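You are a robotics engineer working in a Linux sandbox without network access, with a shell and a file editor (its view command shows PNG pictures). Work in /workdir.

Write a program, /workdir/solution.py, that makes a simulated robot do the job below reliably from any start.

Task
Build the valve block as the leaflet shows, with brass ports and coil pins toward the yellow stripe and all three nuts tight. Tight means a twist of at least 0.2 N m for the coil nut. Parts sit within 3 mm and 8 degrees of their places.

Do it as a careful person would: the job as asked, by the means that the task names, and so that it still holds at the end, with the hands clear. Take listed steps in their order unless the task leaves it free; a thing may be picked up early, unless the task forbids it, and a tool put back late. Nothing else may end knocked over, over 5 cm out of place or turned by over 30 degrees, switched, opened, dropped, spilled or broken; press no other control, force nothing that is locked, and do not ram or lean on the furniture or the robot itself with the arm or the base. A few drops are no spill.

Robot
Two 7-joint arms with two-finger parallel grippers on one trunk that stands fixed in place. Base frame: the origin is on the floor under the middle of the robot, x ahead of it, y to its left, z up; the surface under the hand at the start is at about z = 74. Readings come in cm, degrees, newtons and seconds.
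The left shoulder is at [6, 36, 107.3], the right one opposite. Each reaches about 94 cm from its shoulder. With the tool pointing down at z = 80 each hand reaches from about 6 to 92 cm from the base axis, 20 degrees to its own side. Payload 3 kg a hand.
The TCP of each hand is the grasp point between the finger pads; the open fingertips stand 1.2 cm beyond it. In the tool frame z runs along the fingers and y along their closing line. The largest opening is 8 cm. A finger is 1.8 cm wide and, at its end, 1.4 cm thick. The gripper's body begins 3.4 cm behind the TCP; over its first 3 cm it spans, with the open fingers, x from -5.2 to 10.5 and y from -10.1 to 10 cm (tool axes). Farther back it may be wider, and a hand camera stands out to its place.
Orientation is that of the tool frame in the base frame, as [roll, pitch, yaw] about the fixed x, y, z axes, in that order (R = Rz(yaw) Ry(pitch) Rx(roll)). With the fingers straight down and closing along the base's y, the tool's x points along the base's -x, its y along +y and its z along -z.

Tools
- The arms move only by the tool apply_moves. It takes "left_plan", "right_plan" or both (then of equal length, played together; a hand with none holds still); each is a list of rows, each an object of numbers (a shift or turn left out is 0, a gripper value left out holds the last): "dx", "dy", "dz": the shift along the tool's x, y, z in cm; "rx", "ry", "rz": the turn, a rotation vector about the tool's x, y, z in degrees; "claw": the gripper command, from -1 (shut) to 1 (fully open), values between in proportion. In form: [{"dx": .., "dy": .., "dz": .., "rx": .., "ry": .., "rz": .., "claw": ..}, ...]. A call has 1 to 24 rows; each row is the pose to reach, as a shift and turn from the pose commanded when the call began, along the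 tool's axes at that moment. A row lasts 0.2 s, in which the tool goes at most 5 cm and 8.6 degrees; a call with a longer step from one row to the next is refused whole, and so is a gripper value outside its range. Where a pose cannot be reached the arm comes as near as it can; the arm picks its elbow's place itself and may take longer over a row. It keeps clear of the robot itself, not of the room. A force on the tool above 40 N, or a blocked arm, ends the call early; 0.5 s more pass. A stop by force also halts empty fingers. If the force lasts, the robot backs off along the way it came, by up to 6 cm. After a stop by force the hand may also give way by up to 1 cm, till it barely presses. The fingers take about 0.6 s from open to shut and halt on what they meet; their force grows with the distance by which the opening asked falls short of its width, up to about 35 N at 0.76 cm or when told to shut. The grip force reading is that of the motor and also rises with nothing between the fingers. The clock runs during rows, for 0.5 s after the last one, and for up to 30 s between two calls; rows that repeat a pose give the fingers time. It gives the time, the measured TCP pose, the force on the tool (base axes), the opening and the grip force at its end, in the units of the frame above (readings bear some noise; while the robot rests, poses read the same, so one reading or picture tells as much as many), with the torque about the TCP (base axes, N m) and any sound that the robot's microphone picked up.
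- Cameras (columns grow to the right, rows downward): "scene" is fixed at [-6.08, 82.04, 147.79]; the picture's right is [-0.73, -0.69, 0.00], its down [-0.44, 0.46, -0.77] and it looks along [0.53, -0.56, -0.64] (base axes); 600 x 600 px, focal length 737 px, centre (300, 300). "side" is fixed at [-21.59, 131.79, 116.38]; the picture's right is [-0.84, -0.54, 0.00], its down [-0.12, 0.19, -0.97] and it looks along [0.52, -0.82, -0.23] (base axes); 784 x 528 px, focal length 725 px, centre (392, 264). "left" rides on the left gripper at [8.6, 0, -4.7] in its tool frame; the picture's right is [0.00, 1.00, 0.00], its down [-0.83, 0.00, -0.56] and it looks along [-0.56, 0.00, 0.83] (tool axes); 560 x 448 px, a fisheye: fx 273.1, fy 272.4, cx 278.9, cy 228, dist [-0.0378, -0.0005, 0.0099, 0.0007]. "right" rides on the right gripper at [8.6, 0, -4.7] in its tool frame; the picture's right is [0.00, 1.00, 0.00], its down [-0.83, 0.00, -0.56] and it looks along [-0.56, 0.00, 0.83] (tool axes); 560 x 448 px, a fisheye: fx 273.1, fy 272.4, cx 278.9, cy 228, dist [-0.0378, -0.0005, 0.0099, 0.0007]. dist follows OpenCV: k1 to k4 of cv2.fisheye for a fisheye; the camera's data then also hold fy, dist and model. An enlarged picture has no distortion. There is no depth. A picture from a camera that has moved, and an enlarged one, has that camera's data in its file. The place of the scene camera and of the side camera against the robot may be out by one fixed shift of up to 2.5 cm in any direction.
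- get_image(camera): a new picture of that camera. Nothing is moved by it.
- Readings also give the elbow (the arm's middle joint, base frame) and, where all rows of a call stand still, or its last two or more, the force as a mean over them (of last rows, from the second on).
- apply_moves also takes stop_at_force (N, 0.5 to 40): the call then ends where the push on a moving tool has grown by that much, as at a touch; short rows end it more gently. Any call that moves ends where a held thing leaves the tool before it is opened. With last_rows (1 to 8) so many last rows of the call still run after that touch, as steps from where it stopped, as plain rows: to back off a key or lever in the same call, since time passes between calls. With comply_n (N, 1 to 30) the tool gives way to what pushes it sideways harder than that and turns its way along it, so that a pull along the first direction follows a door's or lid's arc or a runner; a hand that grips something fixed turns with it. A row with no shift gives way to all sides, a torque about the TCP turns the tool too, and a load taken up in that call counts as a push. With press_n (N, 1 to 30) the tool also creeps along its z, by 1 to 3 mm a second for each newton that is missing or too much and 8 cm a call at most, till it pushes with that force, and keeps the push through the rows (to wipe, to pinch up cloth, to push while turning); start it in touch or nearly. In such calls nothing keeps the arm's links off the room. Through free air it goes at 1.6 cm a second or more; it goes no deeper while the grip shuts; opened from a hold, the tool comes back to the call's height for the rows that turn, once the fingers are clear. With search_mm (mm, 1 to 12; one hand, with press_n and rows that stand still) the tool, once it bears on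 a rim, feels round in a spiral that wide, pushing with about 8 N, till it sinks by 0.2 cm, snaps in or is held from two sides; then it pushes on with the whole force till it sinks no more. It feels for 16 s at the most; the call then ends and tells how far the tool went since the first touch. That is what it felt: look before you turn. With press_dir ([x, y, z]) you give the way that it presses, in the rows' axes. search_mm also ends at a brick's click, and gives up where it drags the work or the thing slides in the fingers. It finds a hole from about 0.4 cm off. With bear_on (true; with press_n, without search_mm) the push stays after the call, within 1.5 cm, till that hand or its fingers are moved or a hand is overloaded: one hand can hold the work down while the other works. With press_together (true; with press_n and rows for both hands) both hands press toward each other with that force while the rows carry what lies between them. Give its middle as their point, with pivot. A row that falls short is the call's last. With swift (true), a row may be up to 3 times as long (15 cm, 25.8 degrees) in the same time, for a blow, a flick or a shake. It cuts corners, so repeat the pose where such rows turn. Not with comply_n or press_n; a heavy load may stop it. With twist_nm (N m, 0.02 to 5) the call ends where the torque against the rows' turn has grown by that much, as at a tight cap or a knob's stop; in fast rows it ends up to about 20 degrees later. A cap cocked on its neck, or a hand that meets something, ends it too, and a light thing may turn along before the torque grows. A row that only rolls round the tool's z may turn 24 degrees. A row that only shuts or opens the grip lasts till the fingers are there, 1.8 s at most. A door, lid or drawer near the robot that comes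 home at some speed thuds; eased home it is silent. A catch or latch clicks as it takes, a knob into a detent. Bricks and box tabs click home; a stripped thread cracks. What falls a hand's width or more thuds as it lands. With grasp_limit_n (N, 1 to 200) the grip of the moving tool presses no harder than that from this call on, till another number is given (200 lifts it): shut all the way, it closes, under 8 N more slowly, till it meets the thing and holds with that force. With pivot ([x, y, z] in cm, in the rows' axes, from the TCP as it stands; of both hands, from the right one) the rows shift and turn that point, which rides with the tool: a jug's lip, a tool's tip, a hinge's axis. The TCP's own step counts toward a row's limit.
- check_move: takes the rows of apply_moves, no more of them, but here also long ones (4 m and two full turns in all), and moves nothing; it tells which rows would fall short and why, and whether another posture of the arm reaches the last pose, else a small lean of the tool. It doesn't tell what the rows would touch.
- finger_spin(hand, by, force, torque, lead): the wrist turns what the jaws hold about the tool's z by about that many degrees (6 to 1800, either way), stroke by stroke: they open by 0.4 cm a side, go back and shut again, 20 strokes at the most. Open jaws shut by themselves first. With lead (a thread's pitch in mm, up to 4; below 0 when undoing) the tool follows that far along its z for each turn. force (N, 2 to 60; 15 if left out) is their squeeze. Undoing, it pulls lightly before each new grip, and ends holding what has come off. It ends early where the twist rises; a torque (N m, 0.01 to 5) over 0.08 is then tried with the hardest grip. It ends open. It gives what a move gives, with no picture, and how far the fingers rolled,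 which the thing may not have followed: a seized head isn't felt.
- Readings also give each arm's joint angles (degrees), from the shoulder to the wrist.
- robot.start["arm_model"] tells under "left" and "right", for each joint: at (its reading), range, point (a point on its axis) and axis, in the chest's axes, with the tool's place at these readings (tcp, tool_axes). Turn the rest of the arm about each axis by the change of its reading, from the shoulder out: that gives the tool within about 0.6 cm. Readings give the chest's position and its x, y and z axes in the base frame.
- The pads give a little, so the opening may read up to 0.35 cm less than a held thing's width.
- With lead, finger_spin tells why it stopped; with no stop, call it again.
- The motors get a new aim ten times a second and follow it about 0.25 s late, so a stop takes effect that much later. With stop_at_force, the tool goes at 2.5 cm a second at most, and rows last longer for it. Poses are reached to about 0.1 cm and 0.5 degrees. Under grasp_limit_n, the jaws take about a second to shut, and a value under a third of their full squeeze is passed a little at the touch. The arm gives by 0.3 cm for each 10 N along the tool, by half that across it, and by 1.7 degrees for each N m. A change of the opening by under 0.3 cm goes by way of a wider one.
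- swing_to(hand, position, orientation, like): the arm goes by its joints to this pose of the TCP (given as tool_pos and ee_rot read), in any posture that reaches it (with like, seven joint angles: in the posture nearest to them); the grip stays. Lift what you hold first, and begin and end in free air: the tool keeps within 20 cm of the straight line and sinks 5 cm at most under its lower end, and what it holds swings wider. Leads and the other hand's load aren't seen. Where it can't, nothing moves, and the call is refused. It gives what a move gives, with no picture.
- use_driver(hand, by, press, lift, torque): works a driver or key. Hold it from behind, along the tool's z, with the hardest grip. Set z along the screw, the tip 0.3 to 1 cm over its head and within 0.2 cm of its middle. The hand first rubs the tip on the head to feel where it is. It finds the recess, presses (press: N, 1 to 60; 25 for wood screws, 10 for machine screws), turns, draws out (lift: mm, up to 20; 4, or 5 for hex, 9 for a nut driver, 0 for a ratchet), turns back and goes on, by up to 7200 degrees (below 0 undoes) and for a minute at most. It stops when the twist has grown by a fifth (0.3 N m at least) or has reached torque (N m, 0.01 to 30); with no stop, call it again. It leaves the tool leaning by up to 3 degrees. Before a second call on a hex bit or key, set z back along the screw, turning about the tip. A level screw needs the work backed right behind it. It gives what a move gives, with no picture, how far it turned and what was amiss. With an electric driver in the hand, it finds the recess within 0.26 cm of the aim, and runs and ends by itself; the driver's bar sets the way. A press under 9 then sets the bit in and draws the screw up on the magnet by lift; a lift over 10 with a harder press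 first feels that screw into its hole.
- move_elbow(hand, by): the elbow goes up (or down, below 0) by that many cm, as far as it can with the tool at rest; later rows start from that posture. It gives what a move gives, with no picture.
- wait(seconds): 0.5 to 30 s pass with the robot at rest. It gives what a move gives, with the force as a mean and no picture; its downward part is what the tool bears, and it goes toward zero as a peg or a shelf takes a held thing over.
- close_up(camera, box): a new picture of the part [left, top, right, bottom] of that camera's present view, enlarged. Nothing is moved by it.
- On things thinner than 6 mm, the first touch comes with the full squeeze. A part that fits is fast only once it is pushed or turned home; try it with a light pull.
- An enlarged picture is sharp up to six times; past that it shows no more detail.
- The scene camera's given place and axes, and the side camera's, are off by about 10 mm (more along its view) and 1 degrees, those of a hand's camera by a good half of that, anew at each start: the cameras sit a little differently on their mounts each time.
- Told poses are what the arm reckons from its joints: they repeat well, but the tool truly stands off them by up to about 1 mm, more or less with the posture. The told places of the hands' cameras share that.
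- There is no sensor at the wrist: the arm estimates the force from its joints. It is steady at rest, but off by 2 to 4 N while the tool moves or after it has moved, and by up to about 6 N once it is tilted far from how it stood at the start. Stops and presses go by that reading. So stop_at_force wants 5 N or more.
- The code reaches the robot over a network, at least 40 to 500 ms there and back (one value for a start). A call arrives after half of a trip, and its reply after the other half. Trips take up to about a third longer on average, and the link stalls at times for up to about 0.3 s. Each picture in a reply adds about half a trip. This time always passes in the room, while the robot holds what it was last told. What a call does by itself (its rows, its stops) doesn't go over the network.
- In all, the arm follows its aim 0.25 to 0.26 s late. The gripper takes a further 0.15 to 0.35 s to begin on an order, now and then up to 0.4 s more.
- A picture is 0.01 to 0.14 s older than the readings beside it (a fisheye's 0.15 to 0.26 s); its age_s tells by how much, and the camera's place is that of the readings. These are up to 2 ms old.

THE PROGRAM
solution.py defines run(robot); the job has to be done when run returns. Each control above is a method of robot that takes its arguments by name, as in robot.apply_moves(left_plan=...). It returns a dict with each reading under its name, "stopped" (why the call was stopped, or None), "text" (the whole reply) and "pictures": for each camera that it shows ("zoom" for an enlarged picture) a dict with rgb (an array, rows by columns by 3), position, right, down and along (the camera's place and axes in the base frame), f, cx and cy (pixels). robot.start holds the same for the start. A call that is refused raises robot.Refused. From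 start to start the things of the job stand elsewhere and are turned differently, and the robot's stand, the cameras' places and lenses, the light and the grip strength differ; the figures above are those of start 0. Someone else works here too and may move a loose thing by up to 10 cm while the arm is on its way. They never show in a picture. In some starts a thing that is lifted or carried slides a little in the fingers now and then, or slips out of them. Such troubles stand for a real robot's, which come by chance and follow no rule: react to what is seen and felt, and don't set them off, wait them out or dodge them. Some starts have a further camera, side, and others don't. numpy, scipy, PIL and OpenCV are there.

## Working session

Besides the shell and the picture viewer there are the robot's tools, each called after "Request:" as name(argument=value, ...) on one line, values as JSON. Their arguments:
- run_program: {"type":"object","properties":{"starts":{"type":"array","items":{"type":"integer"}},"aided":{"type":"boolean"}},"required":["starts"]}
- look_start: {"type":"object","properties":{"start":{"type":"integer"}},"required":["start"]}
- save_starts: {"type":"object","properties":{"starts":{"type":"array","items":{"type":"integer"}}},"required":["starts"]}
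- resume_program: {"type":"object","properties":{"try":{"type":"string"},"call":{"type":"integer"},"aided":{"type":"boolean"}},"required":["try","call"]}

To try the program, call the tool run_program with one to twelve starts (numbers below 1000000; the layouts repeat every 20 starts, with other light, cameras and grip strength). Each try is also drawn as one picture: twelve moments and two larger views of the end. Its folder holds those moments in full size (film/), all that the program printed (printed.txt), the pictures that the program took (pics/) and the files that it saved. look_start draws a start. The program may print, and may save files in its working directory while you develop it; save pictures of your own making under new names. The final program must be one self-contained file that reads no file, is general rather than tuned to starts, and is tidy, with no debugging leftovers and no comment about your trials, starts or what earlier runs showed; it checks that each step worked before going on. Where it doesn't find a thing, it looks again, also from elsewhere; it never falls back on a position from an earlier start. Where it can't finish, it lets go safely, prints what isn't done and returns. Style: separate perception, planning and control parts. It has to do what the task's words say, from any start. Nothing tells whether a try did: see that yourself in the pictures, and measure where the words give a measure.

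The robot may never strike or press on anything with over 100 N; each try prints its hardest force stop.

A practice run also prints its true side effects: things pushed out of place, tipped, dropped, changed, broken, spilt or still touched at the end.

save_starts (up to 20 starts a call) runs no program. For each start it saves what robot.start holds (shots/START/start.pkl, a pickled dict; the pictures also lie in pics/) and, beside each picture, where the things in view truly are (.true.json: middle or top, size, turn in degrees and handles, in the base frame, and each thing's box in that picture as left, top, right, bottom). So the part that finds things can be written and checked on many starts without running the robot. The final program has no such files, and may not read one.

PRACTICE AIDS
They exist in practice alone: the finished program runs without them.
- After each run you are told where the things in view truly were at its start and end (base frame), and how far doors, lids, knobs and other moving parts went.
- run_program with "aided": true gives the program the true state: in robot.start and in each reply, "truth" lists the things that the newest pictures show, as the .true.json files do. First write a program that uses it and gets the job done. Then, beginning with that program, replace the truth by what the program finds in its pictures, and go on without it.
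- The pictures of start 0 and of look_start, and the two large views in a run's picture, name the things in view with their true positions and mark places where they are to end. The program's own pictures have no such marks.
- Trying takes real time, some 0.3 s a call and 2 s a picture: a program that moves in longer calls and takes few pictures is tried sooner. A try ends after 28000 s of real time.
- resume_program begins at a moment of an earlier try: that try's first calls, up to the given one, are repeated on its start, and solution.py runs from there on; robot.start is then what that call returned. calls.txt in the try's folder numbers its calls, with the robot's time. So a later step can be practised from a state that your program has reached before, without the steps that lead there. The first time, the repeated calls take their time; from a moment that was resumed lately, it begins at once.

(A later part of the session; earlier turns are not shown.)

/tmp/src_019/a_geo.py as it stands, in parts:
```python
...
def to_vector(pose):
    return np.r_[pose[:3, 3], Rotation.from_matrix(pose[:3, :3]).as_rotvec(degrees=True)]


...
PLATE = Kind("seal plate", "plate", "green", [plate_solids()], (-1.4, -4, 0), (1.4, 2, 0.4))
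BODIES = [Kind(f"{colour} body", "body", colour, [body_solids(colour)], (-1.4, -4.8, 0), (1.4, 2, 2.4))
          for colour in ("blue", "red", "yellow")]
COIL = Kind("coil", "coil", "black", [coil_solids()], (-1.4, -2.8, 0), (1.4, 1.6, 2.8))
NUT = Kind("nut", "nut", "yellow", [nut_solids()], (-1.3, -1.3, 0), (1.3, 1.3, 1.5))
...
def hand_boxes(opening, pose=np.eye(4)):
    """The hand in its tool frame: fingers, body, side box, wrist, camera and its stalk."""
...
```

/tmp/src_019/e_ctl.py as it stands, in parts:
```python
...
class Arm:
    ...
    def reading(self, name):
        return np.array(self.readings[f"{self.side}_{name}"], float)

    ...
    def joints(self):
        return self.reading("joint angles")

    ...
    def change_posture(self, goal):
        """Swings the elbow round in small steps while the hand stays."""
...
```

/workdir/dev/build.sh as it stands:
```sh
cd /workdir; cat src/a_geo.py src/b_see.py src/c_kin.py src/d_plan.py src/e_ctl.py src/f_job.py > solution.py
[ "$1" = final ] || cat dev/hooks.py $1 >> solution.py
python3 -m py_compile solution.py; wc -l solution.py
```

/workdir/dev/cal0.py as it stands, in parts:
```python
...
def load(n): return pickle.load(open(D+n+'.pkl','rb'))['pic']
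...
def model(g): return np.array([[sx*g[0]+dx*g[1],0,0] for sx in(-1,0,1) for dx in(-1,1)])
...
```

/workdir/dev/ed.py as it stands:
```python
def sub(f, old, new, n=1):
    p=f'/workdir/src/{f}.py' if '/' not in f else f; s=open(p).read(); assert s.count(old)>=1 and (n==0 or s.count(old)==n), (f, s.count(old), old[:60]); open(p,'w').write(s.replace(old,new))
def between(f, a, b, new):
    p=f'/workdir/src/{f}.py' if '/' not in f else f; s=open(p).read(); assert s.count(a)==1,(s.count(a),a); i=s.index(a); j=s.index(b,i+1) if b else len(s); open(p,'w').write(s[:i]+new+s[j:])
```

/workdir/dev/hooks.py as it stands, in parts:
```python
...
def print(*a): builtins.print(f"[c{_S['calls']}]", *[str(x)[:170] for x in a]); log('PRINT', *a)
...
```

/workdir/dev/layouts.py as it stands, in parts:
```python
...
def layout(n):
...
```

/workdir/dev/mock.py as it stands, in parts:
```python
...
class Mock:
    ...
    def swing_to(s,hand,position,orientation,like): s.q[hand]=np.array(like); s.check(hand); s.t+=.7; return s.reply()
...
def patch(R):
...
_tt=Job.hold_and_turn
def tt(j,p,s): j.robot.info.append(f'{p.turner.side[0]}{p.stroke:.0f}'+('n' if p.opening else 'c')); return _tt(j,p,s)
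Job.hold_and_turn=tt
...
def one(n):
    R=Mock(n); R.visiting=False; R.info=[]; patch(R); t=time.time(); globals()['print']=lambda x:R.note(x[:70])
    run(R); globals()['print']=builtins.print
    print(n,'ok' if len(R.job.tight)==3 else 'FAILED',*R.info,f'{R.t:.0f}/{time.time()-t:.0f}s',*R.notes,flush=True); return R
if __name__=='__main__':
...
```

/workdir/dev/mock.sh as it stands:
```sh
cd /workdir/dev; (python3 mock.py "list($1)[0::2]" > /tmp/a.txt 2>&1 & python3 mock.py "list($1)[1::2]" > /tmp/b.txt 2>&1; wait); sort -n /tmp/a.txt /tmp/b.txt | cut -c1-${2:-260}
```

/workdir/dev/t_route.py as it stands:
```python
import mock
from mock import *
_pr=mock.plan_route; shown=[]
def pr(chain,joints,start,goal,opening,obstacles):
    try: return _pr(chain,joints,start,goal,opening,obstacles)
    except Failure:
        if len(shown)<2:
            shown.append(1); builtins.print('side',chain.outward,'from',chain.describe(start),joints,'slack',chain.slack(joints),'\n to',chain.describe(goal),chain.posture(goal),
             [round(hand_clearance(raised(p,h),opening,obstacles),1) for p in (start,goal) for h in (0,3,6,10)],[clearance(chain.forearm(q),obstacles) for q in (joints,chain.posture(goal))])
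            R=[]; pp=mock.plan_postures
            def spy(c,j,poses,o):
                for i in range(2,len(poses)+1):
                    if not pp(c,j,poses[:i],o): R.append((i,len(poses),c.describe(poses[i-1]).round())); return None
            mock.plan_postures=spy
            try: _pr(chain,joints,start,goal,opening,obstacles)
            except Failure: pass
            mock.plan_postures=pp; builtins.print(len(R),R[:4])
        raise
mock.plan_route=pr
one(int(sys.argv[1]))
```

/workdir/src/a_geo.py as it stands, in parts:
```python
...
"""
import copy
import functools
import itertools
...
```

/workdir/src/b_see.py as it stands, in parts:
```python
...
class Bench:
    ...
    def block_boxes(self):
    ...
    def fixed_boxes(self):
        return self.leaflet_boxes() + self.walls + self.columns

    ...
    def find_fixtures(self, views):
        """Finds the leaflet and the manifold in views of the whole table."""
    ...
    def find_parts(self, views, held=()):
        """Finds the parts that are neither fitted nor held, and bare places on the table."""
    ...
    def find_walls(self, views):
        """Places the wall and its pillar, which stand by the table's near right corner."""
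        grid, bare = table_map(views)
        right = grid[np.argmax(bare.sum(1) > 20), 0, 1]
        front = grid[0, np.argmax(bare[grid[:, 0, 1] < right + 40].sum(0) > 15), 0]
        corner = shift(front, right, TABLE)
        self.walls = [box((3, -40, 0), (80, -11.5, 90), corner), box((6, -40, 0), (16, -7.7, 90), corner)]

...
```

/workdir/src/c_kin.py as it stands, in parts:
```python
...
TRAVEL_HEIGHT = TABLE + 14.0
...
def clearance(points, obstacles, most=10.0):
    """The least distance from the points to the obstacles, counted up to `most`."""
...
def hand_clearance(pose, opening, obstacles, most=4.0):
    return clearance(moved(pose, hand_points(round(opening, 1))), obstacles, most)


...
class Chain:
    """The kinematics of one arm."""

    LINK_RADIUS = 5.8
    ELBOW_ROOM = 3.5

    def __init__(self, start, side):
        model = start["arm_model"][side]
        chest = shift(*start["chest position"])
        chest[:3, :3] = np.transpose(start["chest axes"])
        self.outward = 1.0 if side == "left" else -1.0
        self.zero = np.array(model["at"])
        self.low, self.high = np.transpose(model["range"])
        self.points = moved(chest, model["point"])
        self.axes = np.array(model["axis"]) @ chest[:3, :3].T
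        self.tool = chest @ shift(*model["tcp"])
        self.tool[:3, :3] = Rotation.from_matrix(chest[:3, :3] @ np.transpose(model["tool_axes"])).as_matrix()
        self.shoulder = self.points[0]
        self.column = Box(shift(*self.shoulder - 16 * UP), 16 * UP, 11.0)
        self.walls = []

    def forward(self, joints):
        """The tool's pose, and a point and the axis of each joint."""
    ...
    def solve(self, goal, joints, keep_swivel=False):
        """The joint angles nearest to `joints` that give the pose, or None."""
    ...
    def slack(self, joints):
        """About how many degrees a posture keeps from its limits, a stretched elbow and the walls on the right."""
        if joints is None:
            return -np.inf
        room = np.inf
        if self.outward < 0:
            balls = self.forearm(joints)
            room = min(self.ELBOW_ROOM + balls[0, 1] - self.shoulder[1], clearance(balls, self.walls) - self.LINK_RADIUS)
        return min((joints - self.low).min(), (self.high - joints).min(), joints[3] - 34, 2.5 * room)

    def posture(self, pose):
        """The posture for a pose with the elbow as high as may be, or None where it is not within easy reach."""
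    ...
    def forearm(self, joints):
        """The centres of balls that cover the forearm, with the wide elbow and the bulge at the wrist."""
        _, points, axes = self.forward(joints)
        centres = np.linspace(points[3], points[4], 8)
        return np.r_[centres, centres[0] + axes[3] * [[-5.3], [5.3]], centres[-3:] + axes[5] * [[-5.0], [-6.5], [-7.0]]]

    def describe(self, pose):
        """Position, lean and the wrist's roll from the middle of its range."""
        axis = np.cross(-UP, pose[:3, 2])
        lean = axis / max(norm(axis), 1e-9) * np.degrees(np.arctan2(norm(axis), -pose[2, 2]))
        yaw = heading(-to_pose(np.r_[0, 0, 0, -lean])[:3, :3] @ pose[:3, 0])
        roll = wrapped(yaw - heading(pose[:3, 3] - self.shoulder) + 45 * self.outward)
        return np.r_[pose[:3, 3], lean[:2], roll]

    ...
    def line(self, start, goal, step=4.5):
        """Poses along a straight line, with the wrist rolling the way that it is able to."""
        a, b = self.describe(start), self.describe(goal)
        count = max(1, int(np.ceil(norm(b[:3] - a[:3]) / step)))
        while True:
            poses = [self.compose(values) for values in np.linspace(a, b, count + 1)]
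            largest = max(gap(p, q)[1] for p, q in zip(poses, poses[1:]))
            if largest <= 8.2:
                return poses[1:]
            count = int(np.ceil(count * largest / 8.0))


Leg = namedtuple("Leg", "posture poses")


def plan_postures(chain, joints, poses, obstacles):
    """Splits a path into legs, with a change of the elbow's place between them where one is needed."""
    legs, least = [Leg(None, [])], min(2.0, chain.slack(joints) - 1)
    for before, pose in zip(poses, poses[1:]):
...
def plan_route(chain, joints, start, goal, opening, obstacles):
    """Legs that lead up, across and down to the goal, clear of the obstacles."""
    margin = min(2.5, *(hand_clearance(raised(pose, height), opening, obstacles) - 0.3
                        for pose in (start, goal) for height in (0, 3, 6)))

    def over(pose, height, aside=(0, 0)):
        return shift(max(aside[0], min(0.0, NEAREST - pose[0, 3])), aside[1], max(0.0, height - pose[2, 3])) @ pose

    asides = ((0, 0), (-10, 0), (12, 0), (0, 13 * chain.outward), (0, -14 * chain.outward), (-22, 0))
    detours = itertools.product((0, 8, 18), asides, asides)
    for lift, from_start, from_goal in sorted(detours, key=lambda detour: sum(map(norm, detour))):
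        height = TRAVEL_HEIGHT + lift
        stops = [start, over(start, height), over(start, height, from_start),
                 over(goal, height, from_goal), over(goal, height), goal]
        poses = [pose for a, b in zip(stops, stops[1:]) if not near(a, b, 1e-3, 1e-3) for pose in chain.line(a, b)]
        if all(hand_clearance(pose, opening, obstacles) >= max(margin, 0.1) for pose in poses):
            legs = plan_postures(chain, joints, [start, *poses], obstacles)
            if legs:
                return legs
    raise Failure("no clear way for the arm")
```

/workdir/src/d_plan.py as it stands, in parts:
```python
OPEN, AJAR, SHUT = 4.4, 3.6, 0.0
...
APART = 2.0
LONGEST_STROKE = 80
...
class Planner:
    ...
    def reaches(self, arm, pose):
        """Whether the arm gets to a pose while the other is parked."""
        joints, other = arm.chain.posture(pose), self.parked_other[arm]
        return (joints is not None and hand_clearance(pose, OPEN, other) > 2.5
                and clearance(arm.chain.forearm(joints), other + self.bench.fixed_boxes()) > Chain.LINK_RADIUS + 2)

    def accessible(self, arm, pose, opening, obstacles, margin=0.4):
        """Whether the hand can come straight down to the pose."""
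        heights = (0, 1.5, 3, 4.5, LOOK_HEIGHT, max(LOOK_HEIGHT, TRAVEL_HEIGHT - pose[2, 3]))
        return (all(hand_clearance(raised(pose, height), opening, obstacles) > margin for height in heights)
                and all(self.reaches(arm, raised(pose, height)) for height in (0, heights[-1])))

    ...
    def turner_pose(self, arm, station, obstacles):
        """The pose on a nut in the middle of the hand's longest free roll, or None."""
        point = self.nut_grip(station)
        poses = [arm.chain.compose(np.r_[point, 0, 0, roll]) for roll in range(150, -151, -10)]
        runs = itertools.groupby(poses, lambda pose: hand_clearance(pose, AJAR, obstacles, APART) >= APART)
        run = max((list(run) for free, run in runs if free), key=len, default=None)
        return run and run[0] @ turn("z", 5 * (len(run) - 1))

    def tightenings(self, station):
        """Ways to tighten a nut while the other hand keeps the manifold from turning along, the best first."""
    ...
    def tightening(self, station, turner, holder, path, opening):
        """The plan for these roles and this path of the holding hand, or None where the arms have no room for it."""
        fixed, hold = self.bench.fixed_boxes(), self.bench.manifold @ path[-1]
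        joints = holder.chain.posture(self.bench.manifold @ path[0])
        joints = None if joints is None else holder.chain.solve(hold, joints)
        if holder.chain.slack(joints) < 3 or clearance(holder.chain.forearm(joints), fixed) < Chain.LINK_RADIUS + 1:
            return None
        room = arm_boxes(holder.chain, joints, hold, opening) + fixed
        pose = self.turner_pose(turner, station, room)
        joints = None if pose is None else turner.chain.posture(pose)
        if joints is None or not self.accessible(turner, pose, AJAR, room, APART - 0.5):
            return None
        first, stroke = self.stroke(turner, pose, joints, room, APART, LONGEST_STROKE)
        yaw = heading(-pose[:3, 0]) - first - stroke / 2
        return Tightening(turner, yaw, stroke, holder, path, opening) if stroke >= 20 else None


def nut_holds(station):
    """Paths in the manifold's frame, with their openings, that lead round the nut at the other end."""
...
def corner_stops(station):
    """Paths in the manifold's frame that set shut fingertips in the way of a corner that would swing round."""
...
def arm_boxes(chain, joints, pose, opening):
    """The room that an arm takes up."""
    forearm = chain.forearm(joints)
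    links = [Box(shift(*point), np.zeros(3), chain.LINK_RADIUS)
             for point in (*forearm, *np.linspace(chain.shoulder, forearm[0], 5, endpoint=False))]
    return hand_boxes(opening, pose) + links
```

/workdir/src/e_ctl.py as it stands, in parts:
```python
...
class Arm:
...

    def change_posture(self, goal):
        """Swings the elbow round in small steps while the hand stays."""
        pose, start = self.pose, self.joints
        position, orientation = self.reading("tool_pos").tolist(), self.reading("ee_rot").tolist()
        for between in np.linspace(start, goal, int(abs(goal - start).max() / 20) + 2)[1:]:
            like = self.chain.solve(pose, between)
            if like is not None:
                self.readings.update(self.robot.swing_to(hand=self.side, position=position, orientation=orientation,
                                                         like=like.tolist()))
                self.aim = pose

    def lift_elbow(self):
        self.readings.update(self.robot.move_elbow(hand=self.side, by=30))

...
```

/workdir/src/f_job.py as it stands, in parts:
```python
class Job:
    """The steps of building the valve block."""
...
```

```bash
cd /workdir; grep -l "press_n" runs/*/calls.txt runs/*/full.txt runs/*/*.py dev/*.py 2>/dev/null; ls runs | head -14; ls runs/020_start33 | grep -v '^v[0-9]' ; cat dev/x2.py | head -60
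```

```text
runs/018_start21/solution.py
dev/x2.py
002_start0
003_start0
004_start0
005_start0
006_start0
007_start0
008_start0
009_start0
010_start0
011_start13
012_start0
013_start0
014_start21
014_start25
calls.txt
film
film.png
full.txt
log.txt
pics
printed.txt
solution.py

def run(robot):
    builtins.print([k for k in robot.start if not k.startswith(('left','right'))])
    robot=_Spy(robot); arm=Arm.__new__(Arm); arm.robot=robot; arm.side='left'; arm.readings=dict(robot.start); arm.load=None
    arm.aim=arm.pose; hover=arm.aim
    class C:
        def line(s,a,b,step):
            n=max(1,int(np.ceil(norm((b-a)[:3,3])/step))); return [shift(*(a-b)[:3,3]*(1-t))@b for t in np.linspace(0,1,n+1)[1:]]
    arm.chain=C(); z0=hover[2,3]; log(z0)
    def wiggle(r,n=10,turns=2):
        c=arm.aim; a=np.arange(n*turns)*2*np.pi/n
        arm.follow([shift(r*np.cos(t),r*np.sin(t))@c for t in a]+[c])
    k=0
    for mode in ['w.18']+['none']*4+['w.18']*6+['w.24']*6+['search']*6:
        off=.13*np.array([np.cos(k*2.4),np.sin(k*2.4)])*(k>0); k+=1
        arm.slide(shift(*off)@hover); arm.slide(level(arm.aim,z0-1.1),.3)
        if mode[0]=='w': wiggle(float(mode[1:]))
        s=arm.lower(z0-2.6,.3); s2=None
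        if s>.2 and mode in('search',):
            t=_S['clock']; arm.follow([arm.aim]*2,press_n=8,search_mm=2); s2=arm.pose[2,3]-z0; log([l for l in arm.readings['text'].split('\n') if not l.startswith(('left_','right_','chest'))],_S['clock']-t)
            arm.aim=arm.pose
        log('TRIAL',mode,off,'short',round(s,2),s2,(arm.pose-hover)[:2,3])
        if s<.2 or (s2 or 0)<-2: hover=level(arm.aim,z0)
        arm.slide(level(arm.aim,z0),.5)
```

```bash
cd /workdir/dev; python3 - <<'E'
from ed import *
sub('c_kin','''        """About how many degrees a posture keeps from its limits, a stretched elbow and the walls on the right."""''','''        """About how many degrees a posture keeps from its limits, a straight elbow or wrist, and the walls."""''')
sub('c_kin','''joints[3] - 34, 2.5 * room)''','''joints[3] - 34, joints[5] - 6, 2.5 * room)''')
sub('d_plan','''hand_clearance(pose, OPEN, other) > 2.5''','''hand_clearance(pose, OPEN, other, 7) > 6''')
between('e_ctl','    def change_posture','    def lift_elbow','''    def change_posture(self, goal):
        """Swings the elbow round in small steps while the hand stays, as far as the robot finds a way."""
        pose, start = self.pose, self.joints
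        place = dict(position=self.reading("tool_pos").tolist(), orientation=self.reading("ee_rot").tolist())
        for between in np.linspace(start, goal, int(abs(goal - start).max() / 20 + 1.75))[1:]:
            like = self.chain.solve(pose, between)
            if like is not None:
                with contextlib.suppress(self.robot.Refused):
                    self.readings.update(self.robot.swing_to(hand=self.side, like=like.tolist(), **place))
                    self.aim = pose

''')
sub('a_geo','import copy\n','import contextlib\nimport copy\n')
E
grep -h -B1 "change_posture RAISED" ../runs/020*/log.txt | cut -c1-200; time sh mock.sh 'range(20)'
```

```text
[1264s c573 p96] change_posture right [ 30.52  29.09   0.56 107.86  46.09  36.84 -97.18] -> None [ 27.9  29.1   3.5 108.   44.2  36.1 -96. ]
[1274s c578 p96] change_posture RAISED Refused('it found no way there; nothing moved')
--
[1016s c471 p80] change_posture right [ 57.43  -6.77  -0.35 158.02 -45.71  36.17  80.56] -> None [ 55.5  -6.8   1.9 158.  -45.5  36.4  80.8]
[1031s c477 p80] change_posture RAISED Refused('it found no way there; nothing moved')
--
[1173s c522 p81] change_posture right [ 44.35  12.86  -0.92 134.67 -67.8   16.06  94.77] -> None [ 46.5  12.9  -2.7 134.7 -65.8  16.2  93.2]
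[1185s c527 p81] change_posture RAISED Refused('it found no way there; nothing moved')
0 ok r80n r80c l60c l80c 1359/29s Tightening nut 3: no clear way for the arm.@12
1 ok l70n l60c r60c 1386/21s
2 FAILED Rb Rc l65c r40n l80c 1729/51s REACH@12 Tightening nut 1: the right arm stopped: it fell short.@12 Tightening nut 2: the hands have no room beside each other.@12 Not done: the nut of station 2 is not known to be tight.@12
3 ok Rn l80c r60c r45n 1484/33s
4 ok Rp Rn r80n r60c l70n 1447/22s
5 ok l65n l65c r80n 1364/15s
6 ok l70n l60c r80n 1282/15s
7 ok l70n l60c r80n r80c 1383/24s Tightening nut 3: no clear way for the arm.@12
8 ok Rp r80n r70c l60n 1403/16s
9 ok l80n r65c r60n 1457/22s LIMITr1@11
10 ok Rn r70n r80c r80n 1349/19s
11 ok Rb l80n r70c r75n 1327/24s
12 ok Rn r80n r20c r80n 1276/23s
13 ok Rc r80n l60c l80n 1395/14s
14 ok Rc Rn r80n r65c l60c 1563/27s
15 ok Rp r80n r60c l80n 1392/21s
16 ok l70n l70c r80n 1300/17s
17 ok Rb Rc l70n l65c r75n 1304/14s
18 FAILED Rp Rc 1195/25s LIMITr1@9 Station 1: there is no room to turn the nut.@9 Station 1: no clear way for the arm.@9 Station 3: no nut was found.@11 Giving up: the nut could not be fitted on station 3.@11 Not done: the nut of station 1 is not known to be t
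19 ok r80n l40c r80n 1407/26s
real	4m6.251s
user	7m31.004s
sys	0m0.530s
```

```bash
cd /workdir/dev; (python3 t_route.py 18 > /tmp/r18.txt 2>&1 & python3 t_route.py 0 > /tmp/r0.txt 2>&1; python3 t_route.py 7 > /tmp/r7.txt 2>&1; wait); cut -c1-330 /tmp/r18.txt /tmp/r0.txt /tmp/r7.txt; python3 - <<'E'
import pickle,numpy as np
s=pickle.load(open('/workdir/shots/0/start.pkl','rb'))
for h in ('left','right'):
    m=s['arm_model'][h]; print(h, m['range']); print(m['at']); print(np.round(m['point'],1).tolist()); print(np.round(m['axis'],2).tolist())
E
cat layouts.py
```

```text
side -1.0 from [ 48.   -29.   108.     0.    15.   -54.45] [ 140.68   17.65 -135.87  128.45   12.87   80.03   -2.13] slack 10.5 
 to [45.06  3.58 87.    0.    0.   15.61] [ 45.36  18.95  -0.   126.2    0.01  34.85 -60.62] [4.0, 4.0, 4.0, 4.0, np.float64(3.1), 4.0, 4.0, 4.0] [10.0, 10.0]
108 [(13, 17, array([46., -3., 92.,  0.,  3.,  2.])), (14, 18, array([45., -1., 98.,  0.,  2.,  6.])), (10, 19, array([ 40.,  -8.,  95.,   0.,   5., -15.])), (17, 21, array([44., -3., 92.,  0.,  3.,  2.]))]
side -1.0 from [ 48.   -29.   108.     0.    15.   -54.45] [ 142.85   17.06 -137.77  128.49   12.16   79.85   -1.47] slack 10.5 
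 to [45.06  3.58 87.    0.    0.   15.61] [ 45.36  18.95  -0.   126.2    0.01  34.85 -60.62] [4.0, 4.0, 4.0, 4.0, np.float64(3.1), 4.0, 4.0, 4.0] [10.0, 10.0]
108 [(13, 17, array([46., -3., 92.,  0.,  3.,  2.])), (13, 18, array([46., -3., 98.,  0.,  3.,  2.])), (9, 19, array([ 41., -10.,  97.,   0.,   6., -19.])), (12, 21, array([ 42., -13.,  98.,   0.,   7., -21.]))]
18 FAILED Rp Rc 1195/79s LIMITr1@9 Station 1: there is no room to turn the nut.@9 Station 1: no clear way for the arm.@9 Station 3: no nut was found.@11 Giving up: the nut could not be fitted on station 3.@11 Not done: the nut of station 1 is not known to be tight.@11 Not done: the nut of station 2 is not known to be tight.@11 N
side 1.0 from [ 37.27  13.26  88.43  -8.59 -44.17 -94.98] [  41.38   -6.55   -5.08  160.9  -131.37   24.31  -12.9 ] slack 13.099996858067527 
 to [ 38.    62.   108.     0.    12.     5.93] [-35.91 -18.08  -0.05 135.17  -7.36  72.8  -33.19] [4.0, 4.0, 4.0, 4.0, 4.0, 4.0, 4.0, 4.0] [np.float64(9.544674891643062), 10.0]
63 [(5, 26, array([ 37.,  21.,  92.,  -7., -35., -79.])), (3, 28, array([ 37.,  13.,  96.,  -9., -44., -95.])), (6, 29, array([ 40.,  23.,  92.,  -7., -33., -73.])), (7, 29, array([ 48.,  19.,  91.,  -8., -37., -90.]))]
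0 ok r80n r80c l60c l80c 1359/50s Tightening nut 3: no clear way for the arm.@12
side 1.0 from [ 38.   62.  108.   -0.   12.    5.9] [-35.96 -18.1   -0.05 135.19  -7.36  72.81 -33.22] slack 38.81489096006675 
 to [ 35.18  12.45  89.93  -1.05 -59.99 -97.08] [  53.12   -9.27   -0.83  167.28 -114.99   48.32  -23.15] [4.0, 4.0, 4.0, 4.0, 4.0, 4.0, 4.0, 4.0] [10.0, np.float64(5.584912830009348)]
42 [(13, 30, array([ 42.,  39., 100.,  -0., -21., -46.])), (17, 31, array([ 43.,  38.,  99.,  -1., -23., -39.])), (11, 33, array([ 37.,  39., 102.,  -0., -14., -26.])), (14, 31, array([ 37.,  36., 102.,  -0., -13., -18.]))]
7 ok l70n l60c r80n r80c 1383/59s Tightening nut 3: no clear way for the arm.@12
left [[-164.0, 164.0], [-99.0, 99.0], [-164.0, 164.0], [6.0, 174.0], [-164.0, 164.0], [-33.0, 179.0], [-209.0, 119.0]]
[7.9, 1.61, 2.55, 113.86, -0.07, 64.47, 10.49]
[[6.0, 36.0, 0.0], [6.0, 36.0, 0.0], [6.9, 35.9, 31.6], [15.0, 34.4, 31.4], [52.6, 27.4, 22.3], [52.6, 27.4, 22.3], [61.2, 25.8, 11.6]]
[[0.0, 0.0, -1.0], [0.14, 0.99, 0.0], [-0.03, 0.0, -1.0], [0.18, 0.98, -0.0], [-0.89, 0.16, 0.43], [0.18, 0.98, -0.0], [-0.0, 0.0, 1.0]]
right [[-164.0, 164.0], [-99.0, 99.0], [-164.0, 164.0], [6.0, 174.0], [-164.0, 164.0], [-33.0, 179.0], [-209.0, 119.0]]
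[16.19, -2.65, 4.51, 126.74, 0.24, 55.88, 20.53]
[[6.0, -36.0, 0.0], [6.0, -36.0, 0.0], [4.6, -36.4, 31.6], [12.3, -33.5, 32.0], [46.4, -20.7, 17.2], [46.4, -20.7, 17.2], [54.6, -17.6, 6.6]]
[[0.0, 0.0, 1.0], [-0.28, 0.96, 0.0], [-0.04, -0.01, 1.0], [-0.35, 0.94, -0.0], [0.78, 0.29, -0.56], [-0.35, 0.94, -0.0], [0.0, 0.0, -1.0]]
from lib import *
import json
FRONTS=[34.5,24.5,35,36,26,34,34,29,34.5,27,27.5,38,30,44.5,34,25,35.5,35,33.5,33]
RIGHTS=[-38.5,-37,-37,-36.5,-36.5,-37,-41,-41,-36,-47,-46,-42.5,-46,-36.5,-36,-37.5,-36,-37,-47.5,-37]
def layout(n):
    T={}
    for f in glob.glob(f'/workdir/shots/{n}/pics/*.true.json'):
        j=json.load(open(f)); j=j if isinstance(j,list) else j.get('things',j)
        for t in j:
            if 'centre' in t and 'yaw' in t: T[t['name'],*t['centre']]=t
    L=dict(loose=[],leaflet=None,rest=None); nb=0; front=FRONTS[n]
    for t in T.values():
        if t['name']=='leaflet' and t['centre'][1]<50: L['leaflet']=true_pose(t)@shift(0,-9.65)
        if t['name']=='valve manifold': L['manifold']=true_pose(t)
        if t['name']=='seal rest': L['rest']=true_pose(t); L['restsize']=t.get('size')
        if t['name']=='blue plug': front=t['centre'][0]-10
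        k={'seal plate':PLATE,'valve body':BODIES[nb%3],'solenoid coil':COIL,'coil nut':NUT}.get(t['name'])
        if k: L['loose'].append((k.name,true_pose(t))); nb+=k in BODIES
    P=[p for k,p in L['loose'] if k=='seal plate']; c=np.mean([p[:3,3] for p in P],0); mid=min(P,key=lambda p:norm(p[:3,3]-c)); L['rest0']=L['rest']; L['mid']=mid
    if L['rest'] is None: L['rest']=level(mid)@shift(0,-1)
    L['corner']=shift(front,RIGHTS[n],74); return L
def flat(b): return Box(level(b.pose),b.half*(1,1,0))
def dist(a,b): return min(clearance(surface_points([flat(a)._replace(half=flat(a).half+(0,0,.01))],.4),[flat(b)],30),clearance(flat(b).pose[None,:3,3],[flat(a)],30))
def lbox(p): return box((-21,0,0),(21,19.3,1),p)
def rbox(p): return box((-8.5,-2,0),(8.5,2,1.4),p)
if __name__=='__main__':
  for n in range(20):
    L=layout(n); P=[Thing(K[k],p) for k,p in L['loose']]; Q=[t for t in P if t.kind is not PLATE]; M=Thing(MANIFOLD,L['manifold']).box(); lb=lbox(L['leaflet'])
    print(n,len(P),L['corner'][:2,3],'M-L %.1f P-L %.1f P-M %.1f P-P %.1f P-plate %.1f'%(dist(M,lb),min(dist(t.box(),lb) for t in P),min(dist(t.box(),M) for t in P),min(dist(a.box(),b.box()) for a,b in itertools.combinations(Q,2)),min(dist(a.box(),b.box()) for a in Q for b in P if b.kind is PLATE)),
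      'edge',min(t.middle[1] for t in P).round()-L['corner'][1,3],min(t.middle[0] for t in P).round()-L['corner'][0,3].round(),'behind',sum(moved(inv(L['leaflet']),t.middle)[1]>0 for t in P),L.get('restsize') if n==0 else '', to_vector(inv([t for t in P if t.kind is PLATE][0].pose)@L['rest'])[:2] if n<2 else '')
```

```bash
cd /workdir/dev; python3 - <<'E'
from ed import *
sub('c_kin','''        """About how many degrees a posture keeps from its limits, a straight elbow or wrist, and the walls."""''','''        """About how many degrees a posture keeps from its limits and from the walls on the right."""''')
sub('c_kin','''joints[3] - 34, joints[5] - 6, 2.5 * room)''','''2.5 * room)''')
sub('c_kin','''    ELBOW_ROOM = 3.5
''','''    ELBOW_ROOM = 3.5
    # Within these angles the arm is not twisted, and neither its elbow nor its wrist is straight.
    EASY = ((-125, -99, -100, 34, -110, 6, -360), (125, 99, 100, 180, 110, 180, 360))
''')
sub('c_kin','''np.transpose(model["range"])''','''np.clip(np.transpose(model["range"]), *self.EASY)''')
E
time sh mock.sh 'range(20)'
```

```text
0 ok r80n r40c l60c 1375/30s LIMITl6@0 LIMITl6@1
1 ok l70n l60c r60c 1386/23s LIMITl6@1 LIMITr6@8
2 FAILED Rb Rc l65c r40n l80c 1729/54s LIMITl6@4 REACH@12 Tightening nut 1: the right arm stopped: it fell short.@12 Tightening nut 2: the hands have no room beside each other.@12 Not done: the nut of station 2 is not known to be tight.@12
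3 ok Rn l80c r30c r45n 1495/38s LIMITr6@7
4 ok Rp Rn r80n r60c l70n 1447/28s LIMITl6@2
5 ok l65n l65c r80n 1364/16s
6 ok l70n l60c r80n 1281/17s LIMITl6@1 LIMITl6@5 LIMITr6@12
7 ok l70n l60c r80n r80c 1378/29s LIMITl6@0 LIMITl6@1 LIMITr6@9 Tightening nut 3: no clear way for the arm.@12
8 ok Rp r80n r70c l60n 1402/25s LIMITl6@0
9 ok l80n r60c r60n 1358/27s LIMITr6@6 LIMITr6@9
10 ok Rn r70n r80c r80n 1350/22s LIMITl6@0 LIMITl6@1 LIMITl6@2 LIMITr6@9
11 ok Rb l80n r65c r75n 1327/26s LIMITl6@0 LIMITl6@1 LIMITl6@2 LIMITl6@6 LIMITr6@9
12 ok Rn r80n r20c r80c 1275/21s
13 ok Rc r80n l60c l80n 1395/17s
14 ok Rc Rn r60c r65c l60c 1527/19s LIMITl6@0 LIMITl6@1 LIMITl6@5
15 ok Rp r60c r60c l80n 1375/25s LIMITl6@3 LIMITr6@9 LIMITl6@10
16 ok l70n l70c r80n 1300/15s LIMITl6@3
17 ok Rb Rc l70n l65c r75n 1304/16s
18 FAILED Rp Rc r55n r80n 1464/42s LIMITr7@9 Tightening nut 2: the hands have no room beside each other.@12 Not done: the nut of station 2 is not known to be tight.@12
19 ok r80n l40c r60c 1400/28s
real	4m33.044s
user	8m16.491s
sys	0m0.461s
```

```bash
cd /workdir/dev; grep -n "EASY" ../src/*.py; grep -n "def slack" -A12 ../src/c_kin.py; cat > t_lim.py <<'E'
import mock, traceback
from mock import *
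_c=Mock.check; seen=set()
def c(s,h):
    q=s.q[h]; ch=s.chain[h]
    if ((q<ch.low)|(q>ch.high)).any():
        key=(h,sum(map(len,s.job.bench.stacks)))
        if key not in seen: seen.add(key); builtins.print(key,q,ch.describe(s.p[h]),[f.name for f in traceback.extract_stack()[4:-2]])
    _c(s,h)
Mock.check=c
one(int(sys.argv[1]))
E
python3 t_lim.py 11 | cut -c1-300
```

```text
../src/c_kin.py:59:    EASY = ((-125, -99, -100, 34, -110, 6, -360), (125, 99, 100, 180, 110, 180, 360))
../src/c_kin.py:67:        self.low, self.high = np.clip(np.transpose(model["range"]), *self.EASY)
100:    def slack(self, joints):
101-        """About how many degrees a posture keeps from its limits and from the walls on the right."""
102-        if joints is None:
103-            return -np.inf
104-        room = np.inf
105-        if self.outward < 0:
106-            balls = self.forearm(joints)
107-            room = min(self.ELBOW_ROOM + balls[0, 1] - self.shoulder[1], clearance(balls, self.walls) - self.LINK_RADIUS)
108-        return min((joints - self.low).min(), (self.high - joints).min(), 2.5 * room)
109-
110-    def posture(self, pose):
111-        """The posture for a pose with the elbow as high as may be, or None where it is not within easy reach."""
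112-        offset = pose[:3, 3] - self.shoulder
('left', 0) [   0.47   14.44   -0.    160.16   -0.02    5.41 -180.54] [  42.5    35.74   77.7     0.     -0.   -135.55] ['fit', 'carry_to_post', 'rise', 'move', 'follow']
('left', 1) [   5.25   14.85    2.97  159.26   -7.67    5.97 -165.29] [  42.4    29.54   77.7     0.     -0.   -125.91] ['fit', 'carry_to_post', 'rise', 'move', 'follow']
('left', 2) [  -9.15   14.86   -0.    159.18   -0.02    5.97 -190.16] [  42.6    41.94   77.7     0.     -0.   -145.18] ['fit', 'carry_to_post', 'rise', 'move', 'follow']
('left', 6) [ 40.83  15.75   5.4  158.75 -15.39   5.78 -72.7 ] [ 29.78   7.67  77.38  -0.     0.   -39.02] ['fit', 'carry_to_post', 'rise', 'move', 'follow']
('right', 9) [ 24.26  17.74   1.37 157.37  -5.06   4.9  -44.38] [ 39.7  -18.9   76.64  -0.    -0.     3.12] ['fit', 'carry_to_post', 'rise', 'move', 'follow']
11 ok Rb l80n r65c r75n 1327/23s LIMITl6@0 LIMITl6@1 LIMITl6@2 LIMITl6@6 LIMITr6@9
```

```bash
cd /workdir/dev; python3 - <<'E'
from ed import *
sub('c_kin','''    # Within these angles the arm is not twisted, and neither its elbow nor its wrist is straight.
    EASY = ((-125, -99, -100, 34, -110, 6, -360), (125, 99, 100, 180, 110, 180, 360))''','''    # Within these angles the arm is neither twisted nor stretched.
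    EASY = ((-125, -180, -100, 34, -110, -180, -360), (125, 180, 100, 180, 110, 180, 360))''')
between('d_plan','''        fixed, hold = self.bench.fixed_boxes(), self.bench.manifold @ path[-1]''','''        if holder.chain.slack(joints) < 3''','''        fixed, above, hold = self.bench.fixed_boxes(), self.bench.manifold @ path[0], self.bench.manifold @ path[-1]
        joints = holder.chain.solve(hold, holder.chain.posture(above)) if self.reaches(holder, above) else None
''')
E
cat > x4.py <<'E'

def run(robot):
    def t(name, **k):
        try:
            r = robot.swing_to(**k); builtins.print(name, 'OK', r[k['hand'] + '_tool_pos'], r['stopped'], r['clock'], r[k['hand'] + '_joint angles'])
        except robot.Refused as e: builtins.print(name, 'REFUSED', e)
    t('free', hand='left', position=[45, 50, 108], orientation=[180, 0, 180])
    t('near table', hand='left', position=[45, 50, 76.0], orientation=[180, 0, 180])
    t('back', hand='left', position=[45, 50, 108], orientation=[180, 0, 180])
    t('in table', hand='left', position=[45, 50, 74.6], orientation=[180, 0, 180])
    t('back', hand='left', position=[45, 50, 108], orientation=[180, 0, 180])
E
cd ..; sh dev/build.sh dev/x4.py; cd dev; python3 -c "
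from layouts import *
L=layout(0); print(to_vector(L['leaflet']),to_vector(L['manifold']),[(k,p[:2,3].round()) for k,p in L['loose']])"
```

```text
1895 solution.py
[ 65.87  17.93  74.     0.     0.   -86.  ] [  47.3     7.94   74.     -0.     -0.   -176.  ] [('seal plate', array([47., 48.])), ('blue body', array([54., 36.])), ('coil', array([56., 22.])), ('seal plate', array([45., 42.])), ('red body', array([43., 64.])), ('coil', array([65., -8.])), ('seal plate', array([44., 36.])), ('yellow body', array([33., 22.])), ('coil', array([38., -8.])), ('nut', array([ 51., -12.])), ('nut', array([ 60., -25.])), ('nut', array([ 60., -19.]))]
```

Request:
run_program(starts=[0], aided=true)

```text
start 0: the program ran to its end; ended at 12 s after 5 calls; force stops 1, the hardest at 40 N; side effects: none; picture: runs/022_start0/film.png
truly, at the start (base frame, cm): valve manifold middle [46.7, 7.9, 78.5], turned -176.0 degrees; seal plate middle [45.9, 47.8, 75.6], turned -105.0 degrees; valve body middle [54.1, 37.5, 75.2], turned 178.0 degrees; solenoid coil middle [55.1, 21.7, 75.4], turned -62.0 degrees; seal plate middle [44.3, 41.8, 75.6], turned -105.0 degrees; valve body middle [43.5, 62.4, 75.2], turned 20.0 degrees; solenoid coil middle [65.1, -7.8, 75.4], turned -173.0 degrees; seal plate middle [42.7, 35.8, 75.6], turned -105.0 degrees; valve body middle [33.9, 23.6, 75.2], turned 142.0 degrees; solenoid coil middle [37.9, -7.9, 75.4], turned -131.0 degrees; coil nut middle [50.7, -11.9, 74.7], turned -179.0 degrees; coil nut middle [60.3, -25.1, 74.7], turned -169.0 degrees; coil nut middle [59.5, -18.7, 74.7], turned -62.0 degrees; leaflet middle [75.5, 18.6, 87.3], turned -86.0 degrees; seal rest middle [44.3, 41.8, 74.7], turned -105.0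 degrees
truly, at the end (base frame, cm): valve manifold middle [46.7, 7.9, 78.5], turned -176.0 degrees; seal plate middle [45.8, 47.8, 75.6], turned -105.0 degrees; valve body middle [54.1, 37.5, 75.2], turned 178.0 degrees; solenoid coil middle [55.1, 21.7, 75.4], turned -62.0 degrees; seal plate middle [44.3, 41.8, 75.6], turned -107.0 degrees; valve body middle [43.5, 62.4, 75.2], turned 20.0 degrees; solenoid coil middle [65.1, -7.8, 75.4], turned -173.0 degrees; seal plate middle [42.7, 35.8, 75.6], turned -105.0 degrees; valve body middle [33.9, 23.6, 75.2], turned 142.0 degrees; solenoid coil middle [37.9, -7.9, 75.4], turned -131.0 degrees; coil nut middle [50.7, -11.9, 74.7], turned -179.0 degrees; coil nut middle [60.3, -25.1, 74.7], turned -169.0 degrees; coil nut middle [59.5, -18.7, 74.7], turned -62.0 degrees; seal rest middle [44.3, 41.9, 74.7], turned -105.0 degrees; blue plug middle [34.0, 69.5, 74.7], turned -90.0 degrees; blue air hose middle [46.0, 72.5, 74.3]
free OK [44.98, 50.04, 108.02] None 1.9 [-10.3, -24.0, -8.9, 141.9, -4.0, 61.8, -16.4]
near table OK [45.02, 50.03, 75.98] None 4.3 [7.2, 24.0, -18.8, 148.0, 41.3, 11.9, -50.8]
back OK [45.01, 50.01, 107.98] None 6.8 [-21.5, -23.6, 1.6, 141.7, 0.8, 62.0, -20.5]
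in table OK [45.83, 49.3, 75.47] stopped (left hand): the force on the tool passed its limit at 40 N (the readings are from after the stop); the commanded pose is now the measured one 9.4 [10.5, 25.9, -20.7, 145.5, 50.1, 14.8, -57.3]
back OK [44.98, 49.98, 107.98] None 11.9 [-21.5, -23.8, 1.6, 142.1, 0.8, 61.5, -20.4]
```

```bash
cd /workdir/dev; python3 - <<'E'
from ed import *
sub('c_kin','''            count = int(np.ceil(count * largest / 8.0))
''','''            count = int(np.ceil(count * largest / 8.0))

    def arc(self, joints, start, goal):
        """A few poses on the way along which every joint turns evenly."""
        first, last = self.solve(start, joints), self.posture(goal)
        if first is None or last is None:
            return []
        return [self.forward(between)[0] for between in np.linspace(first, last, 6)[1:-1]]
''')
between('c_kin','    detours = itertools.product','        poses = [pose for a, b in zip(stops','''    detours = itertools.product((0, 8, 18), asides, asides, (0, 15))
    for lift, from_start, from_goal, curved in sorted(detours, key=lambda detour: sum(map(norm, detour))):
        height = TRAVEL_HEIGHT + lift
        first, last = over(start, height, from_start), over(goal, height, from_goal)
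        stops = [start, over(start, height), first, *(chain.arc(joints, first, last) if curved else ()),
                 last, over(goal, height), goal]
''')
E
cat > t_tight.py <<'E'
import mock, collections
from mock import *
def setup(n):
    R=Mock(n); R.visiting=False; R.info=[]; patch(R); j=Job(R); j.bench.find_fixtures([]); j.bench.find_walls([]); j.bench.find_parts([]); j.bench.loose=[]
    for a in j.arms: a.chain.walls=j.bench.walls
    j.bench.stacks=[[PLATE,b,COIL,NUT] for b in BODIES]; return j
if __name__=='__main__':
  for n in eval(sys.argv[1]):
    j=setup(n); out=[]; t=time.time()
    for s in range(3):
        p=next(j.planner.tightenings(s),None); out.append(f'{p.turner.side[0]}{p.stroke:.0f}'+('n' if p.opening else 'c')+(f'/{p.lean}' if getattr(p,'lean',0) else '') if p else 'NONE')
    print(n,*out,to_vector(j.bench.manifold)[[0,1,5]].round(),to_vector(j.bench.leaflet)[[0,1,5]].round(),f'{time.time()-t:.0f}s',flush=True)
E
(python3 t_tight.py 'range(0,60,2)' >/tmp/a.txt 2>&1 & python3 t_tight.py 'range(1,60,2)' > /tmp/b.txt 2>&1; wait); sort -n /tmp/a.txt /tmp/b.txt
```

```text
0 r80n r60c l60c [  47.    8. -176.] [ 66.  18. -86.] 11s
1 l70n l60c r60c [ 42.  19. -39.] [ 69.  22. -90.] 6s
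2 l65c NONE l80c [60. 24. 12.] [ 77.  27. -91.] 13s
3 l80c r50c r45n [  59.   22. -171.] [ 74.  23. -91.] 18s
4 r80n l60c l70n [48.  7. 70.] [ 71.  13. -98.] 7s
5 l65n l60c r70n [ 54.   9. -46.] [ 79.  17. -86.] 3s
6 l70n l60c r80n [ 53.  10. -90.] [ 72.  10. -81.] 5s
7 l70n l60c r80c [ 41.  10. -16.] [ 75.  20. -84.] 10s
8 r65n r75c l60n [ 60.   8. 161.] [ 81.  17. -97.] 6s
9 l80n r65c r60n [ 49.  -6. -99.] [ 69.  -9. -84.] 8s
10 r70n r80c r80n [  40.   -4. -134.] [ 68.  12. -83.] 4s
11 l80n l80c r75n [ 48.   2. -96.] [ 69.  21. -80.] 4s
12 r80n r50c r80c [53.  0. 26.] [ 73.   4. -81.] 9s
13 r80n l65c l80n [62.  8. 93.] [ 90.  13. -81.] 5s
14 r70n r75c l60c [ 56.  20. 166.] [ 79.   5. -90.] 5s
15 r80n r60c l80n [ 51.  12. 147.] [ 67.  13. -85.] 14s
16 l70n l65c r70n [ 45.  10. -57.] [ 81.  19. -93.] 3s
17 l70n l65c r75n [ 59.  17. -91.] [ 80.  15. -84.] 6s
18 r55n r40c r80n [51.  4. 16.] [ 66.  16. -95.] 7s
19 r80n l40c l80c [49. 20. 31.] [ 74.  20. -91.] 12s
20 r80n r25c r80c [47.  7. 30.] [ 65.  18. -90.] 9s
21 r80c r80c NONE [ 38.  20. 134.] [ 71.  23. -88.] 23s
22 l75c l60c NONE [  61.   23. -172.] [ 76.  25. -95.] 15s
23 l80n l65c r80n [  58.   23. -105.] [ 72.  23. -93.] 5s
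24 r80n r75c l80n [48.  8. 95.] [ 70.  12. -97.] 12s
25 r80c r65c r80n [  53.    5. -156.] [ 77.  14. -89.] 7s
26 l70n l75c r75n [ 55.  13. -73.] [ 72.   8. -85.] 4s
27 r80n l70c l80n [39. 13. 88.] [ 76.  18. -88.] 6s
28 r80n r70c l80n [ 56.   5. 100.] [ 83.  20. -94.] 8s
29 r65n r75c l80n [47. -9. 88.] [ 67.  -9. -84.] 10s
30 l80n l80c r80n [41. -2. -2.] [ 67.  11. -87.] 10s
31 r80n r80c l80n [48.  3. 98.] [ 71.  19. -78.] 11s
32 r75n r65c l70c [  52.    2. -164.] [ 71.   5. -82.] 5s
33 r80n r35c l80n [60.  9. 42.] [ 89.  13. -77.] 7s
34 l70n l65c r80n [ 57.  20. -90.] [ 76.   7. -93.] 4s
35 r80n r55c l80n [ 47.   9. 176.] [ 70.  12. -90.] 9s
36 l65n l60c r80n [ 42.   9. -90.] [ 81.  21. -96.] 3s
37 l80n l60c r80n [  61.   15. -109.] [ 81.  16. -88.] 5s
38 r80c r60c r55n [  52.    8. -150.] [ 66.  14. -93.] 6s
39 r60n l60c l80n [ 48.  21. 136.] [ 74.  20. -95.] 5s
40 l70n l60c r60c [ 44.   9. -24.] [ 67.  19. -82.] 7s
41 r80c r80c l80n [ 46.  22. 162.] [ 68.  22. -89.] 17s
42 l80c r65c l65c [  61.   20. -177.] [ 79.  27. -87.] 10s
43 r80n l70c l80n [61. 23. 90.] [ 75.  21. -96.] 4s
44 r80c r65c r55n [  51.    5. -161.] [ 68.  11. -99.] 5s
45 r80n r25c l70n [57.  9. 55.] [ 79.  17. -83.] 11s
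46 r80n l60c l80n [ 54.  13. 121.] [ 75.   8. -83.] 4s
47 l70n l60c r60n [ 37.  14. -81.] [ 76.  21. -84.] 6s
48 l70n l65c r70n [ 62.  10. -68.] [ 80.  18. -97.] 3s
49 r80n r30c l80n [50. -5. 86.] [ 68.  -8. -85.] 11s
50 l70n l60c r75n [ 44.  -6. -81.] [ 70.  14. -83.] 5s
51 r70n r60c l80n [ 46.   4. 162.] [ 71.  20. -82.] 12s
52 r75n r65c r75n [  49.    0. -165.] [ 74.   5. -81.] 5s
53 r70n r70c l70n [ 59.   4. 161.] [ 87.  15. -82.] 6s
54 r80n r70c l80n [ 57.  17. 150.] [ 77.   5. -94.] 10s
55 l70n r80c r80n [  48.   12. -122.] [ 69.  15. -88.] 11s
56 r80c l30c r80n [  47.   10. -152.] [ 82.  16. -88.] 20s
57 r80n r65c l80n [ 58.  16. 145.] [ 81.  15. -81.] 8s
58 l70n l80c r80n [  48.    7. -113.] [ 65.  18. -98.] 6s
59 l70n l80c r80n [ 49.  18. -91.] [ 74.  22. -95.] 6s
```

```bash
cd /workdir/dev; cat > t_why.py <<'E'
from t_tight import *
for n,station in eval(sys.argv[1]):
    j=setup(n); self=j.planner; bench=j.bench; C=collections.Counter(); ex={}
    others = bench.fixed_boxes() + bench.block_boxes()[1:] + bench.rest
    for path,opening in itertools.chain(nut_holds(station), corner_stops(station)):
        if not all(hand_clearance(bench.manifold @ step, opening, others, 0.3) >= 0.3 for step in path[::-1]): C['hand',opening]+=1; continue
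        for turner,holder in itertools.permutations(j.arms):
            def why():
                fixed, above, hold = self.bench.fixed_boxes(), self.bench.manifold @ path[0], self.bench.manifold @ path[-1]
                if holder.chain.posture(above) is None: return 'holder posture'
                if not self.reaches(holder, above): return 'holder reach'
                joints = holder.chain.solve(hold, holder.chain.posture(above))
                if holder.chain.slack(joints) < 3: return 'holder slack'
                if clearance(holder.chain.forearm(joints), fixed) < Chain.LINK_RADIUS + 1: return 'holder forearm'
                room = arm_boxes(holder.chain, joints, hold, opening) + fixed
                pose = self.turner_pose(turner, station, room)
                if pose is None: return 'no turner pose'+('(hand)' if self.turner_pose(turner,station,hand_boxes(opening,hold)+fixed) is None else '(arm)')
                joints = turner.chain.posture(pose)
                if joints is None: return 'turner posture'
                if not self.accessible(turner, pose, AJAR, room, APART - 0.5): return 'turner access'+('(reach)' if not self.accessible(turner,pose,AJAR,[]) else '')
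                first, stroke = self.stroke(turner, pose, joints, room, APART, LONGEST_STROKE)
                return f'stroke {stroke//20*20}'+(' forearm' if clearance(turner.chain.forearm(joints),room)<7.8 else '')
            C[turner.side,opening,why()]+=1
    print(n,station); [print('  ',k,v) for k,v in sorted(C.items(),key=str)]
E
python3 t_why.py '[(2,1),(21,2),(22,2),(45,1)]'
```

```text
2 1
   ('hand', 0.0) 1099
   ('left', 0.0, 'holder posture') 83
   ('left', 0.0, 'holder slack') 9
   ('left', 0.0, 'no turner pose(arm)') 3
   ('left', 0.0, 'no turner pose(hand)') 51
   ('left', 0.0, 'stroke 0 forearm') 9
   ('right', 0.0, 'holder posture') 43
   ('right', 0.0, 'holder slack') 18
   ('right', 0.0, 'no turner pose(arm)') 10
   ('right', 0.0, 'no turner pose(hand)') 83
   ('right', 0.0, 'turner posture') 1
21 2
   ('hand', 0.0) 512
   ('hand', 4.800000000000001) 26
   ('left', 0.0, 'holder posture') 26
   ('left', 0.0, 'holder slack') 7
   ('left', 0.0, 'no turner pose(hand)') 9
   ('left', 0.0, 'turner posture') 73
   ('left', 4.800000000000001, 'holder posture') 9
   ('left', 4.800000000000001, 'holder slack') 2
   ('left', 4.800000000000001, 'no turner pose(hand)') 45
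   ('left', 4.800000000000001, 'turner posture') 14
   ('right', 0.0, 'holder posture') 5
   ('right', 0.0, 'holder slack') 3
   ('right', 0.0, 'no turner pose(arm)') 70
   ('right', 0.0, 'no turner pose(hand)') 8
   ('right', 0.0, 'stroke 0 forearm') 15
   ('right', 0.0, 'turner access') 14
   ('right', 4.800000000000001, 'holder posture') 12
   ('right', 4.800000000000001, 'holder reach') 1
   ('right', 4.800000000000001, 'holder slack') 4
   ('right', 4.800000000000001, 'no turner pose(arm)') 12
   ('right', 4.800000000000001, 'no turner pose(hand)') 39
   ('right', 4.800000000000001, 'turner access') 2
22 2
   ('hand', 0.0) 625
   ('hand', 4.800000000000001) 40
   ('left', 0.0, 'holder posture') 2
   ('left', 4.800000000000001, 'holder posture') 36
   ('left', 4.800000000000001, 'holder slack') 1
   ('left', 4.800000000000001, 'no turner pose(hand)') 19
   ('right', 0.0, 'no turner pose(arm)') 2
   ('right', 4.800000000000001, 'holder posture') 3
   ('right', 4.800000000000001, 'holder slack') 2
   ('right', 4.800000000000001, 'no turner pose(arm)') 8
   ('right', 4.800000000000001, 'no turner pose(hand)') 42
   ('right', 4.800000000000001, 'turner access') 1
45 1
   ('hand', 0.0) 937
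   ('left', 0.0, 'holder posture') 180
   ('left', 0.0, 'holder slack') 9
   ('left', 0.0, 'no turner pose(arm)') 5
   ('left', 0.0, 'no turner pose(hand)') 107
   ('left', 0.0, 'stroke 0 forearm') 16
   ('right', 0.0, 'holder posture') 35
   ('right', 0.0, 'holder slack') 27
   ('right', 0.0, 'no turner pose(arm)') 66
   ('right', 0.0, 'no turner pose(hand)') 182
   ('right', 0.0, 'stroke 0 forearm') 3
   ('right', 0.0, 'stroke 0') 2
   ('right', 0.0, 'stroke 20') 2
```

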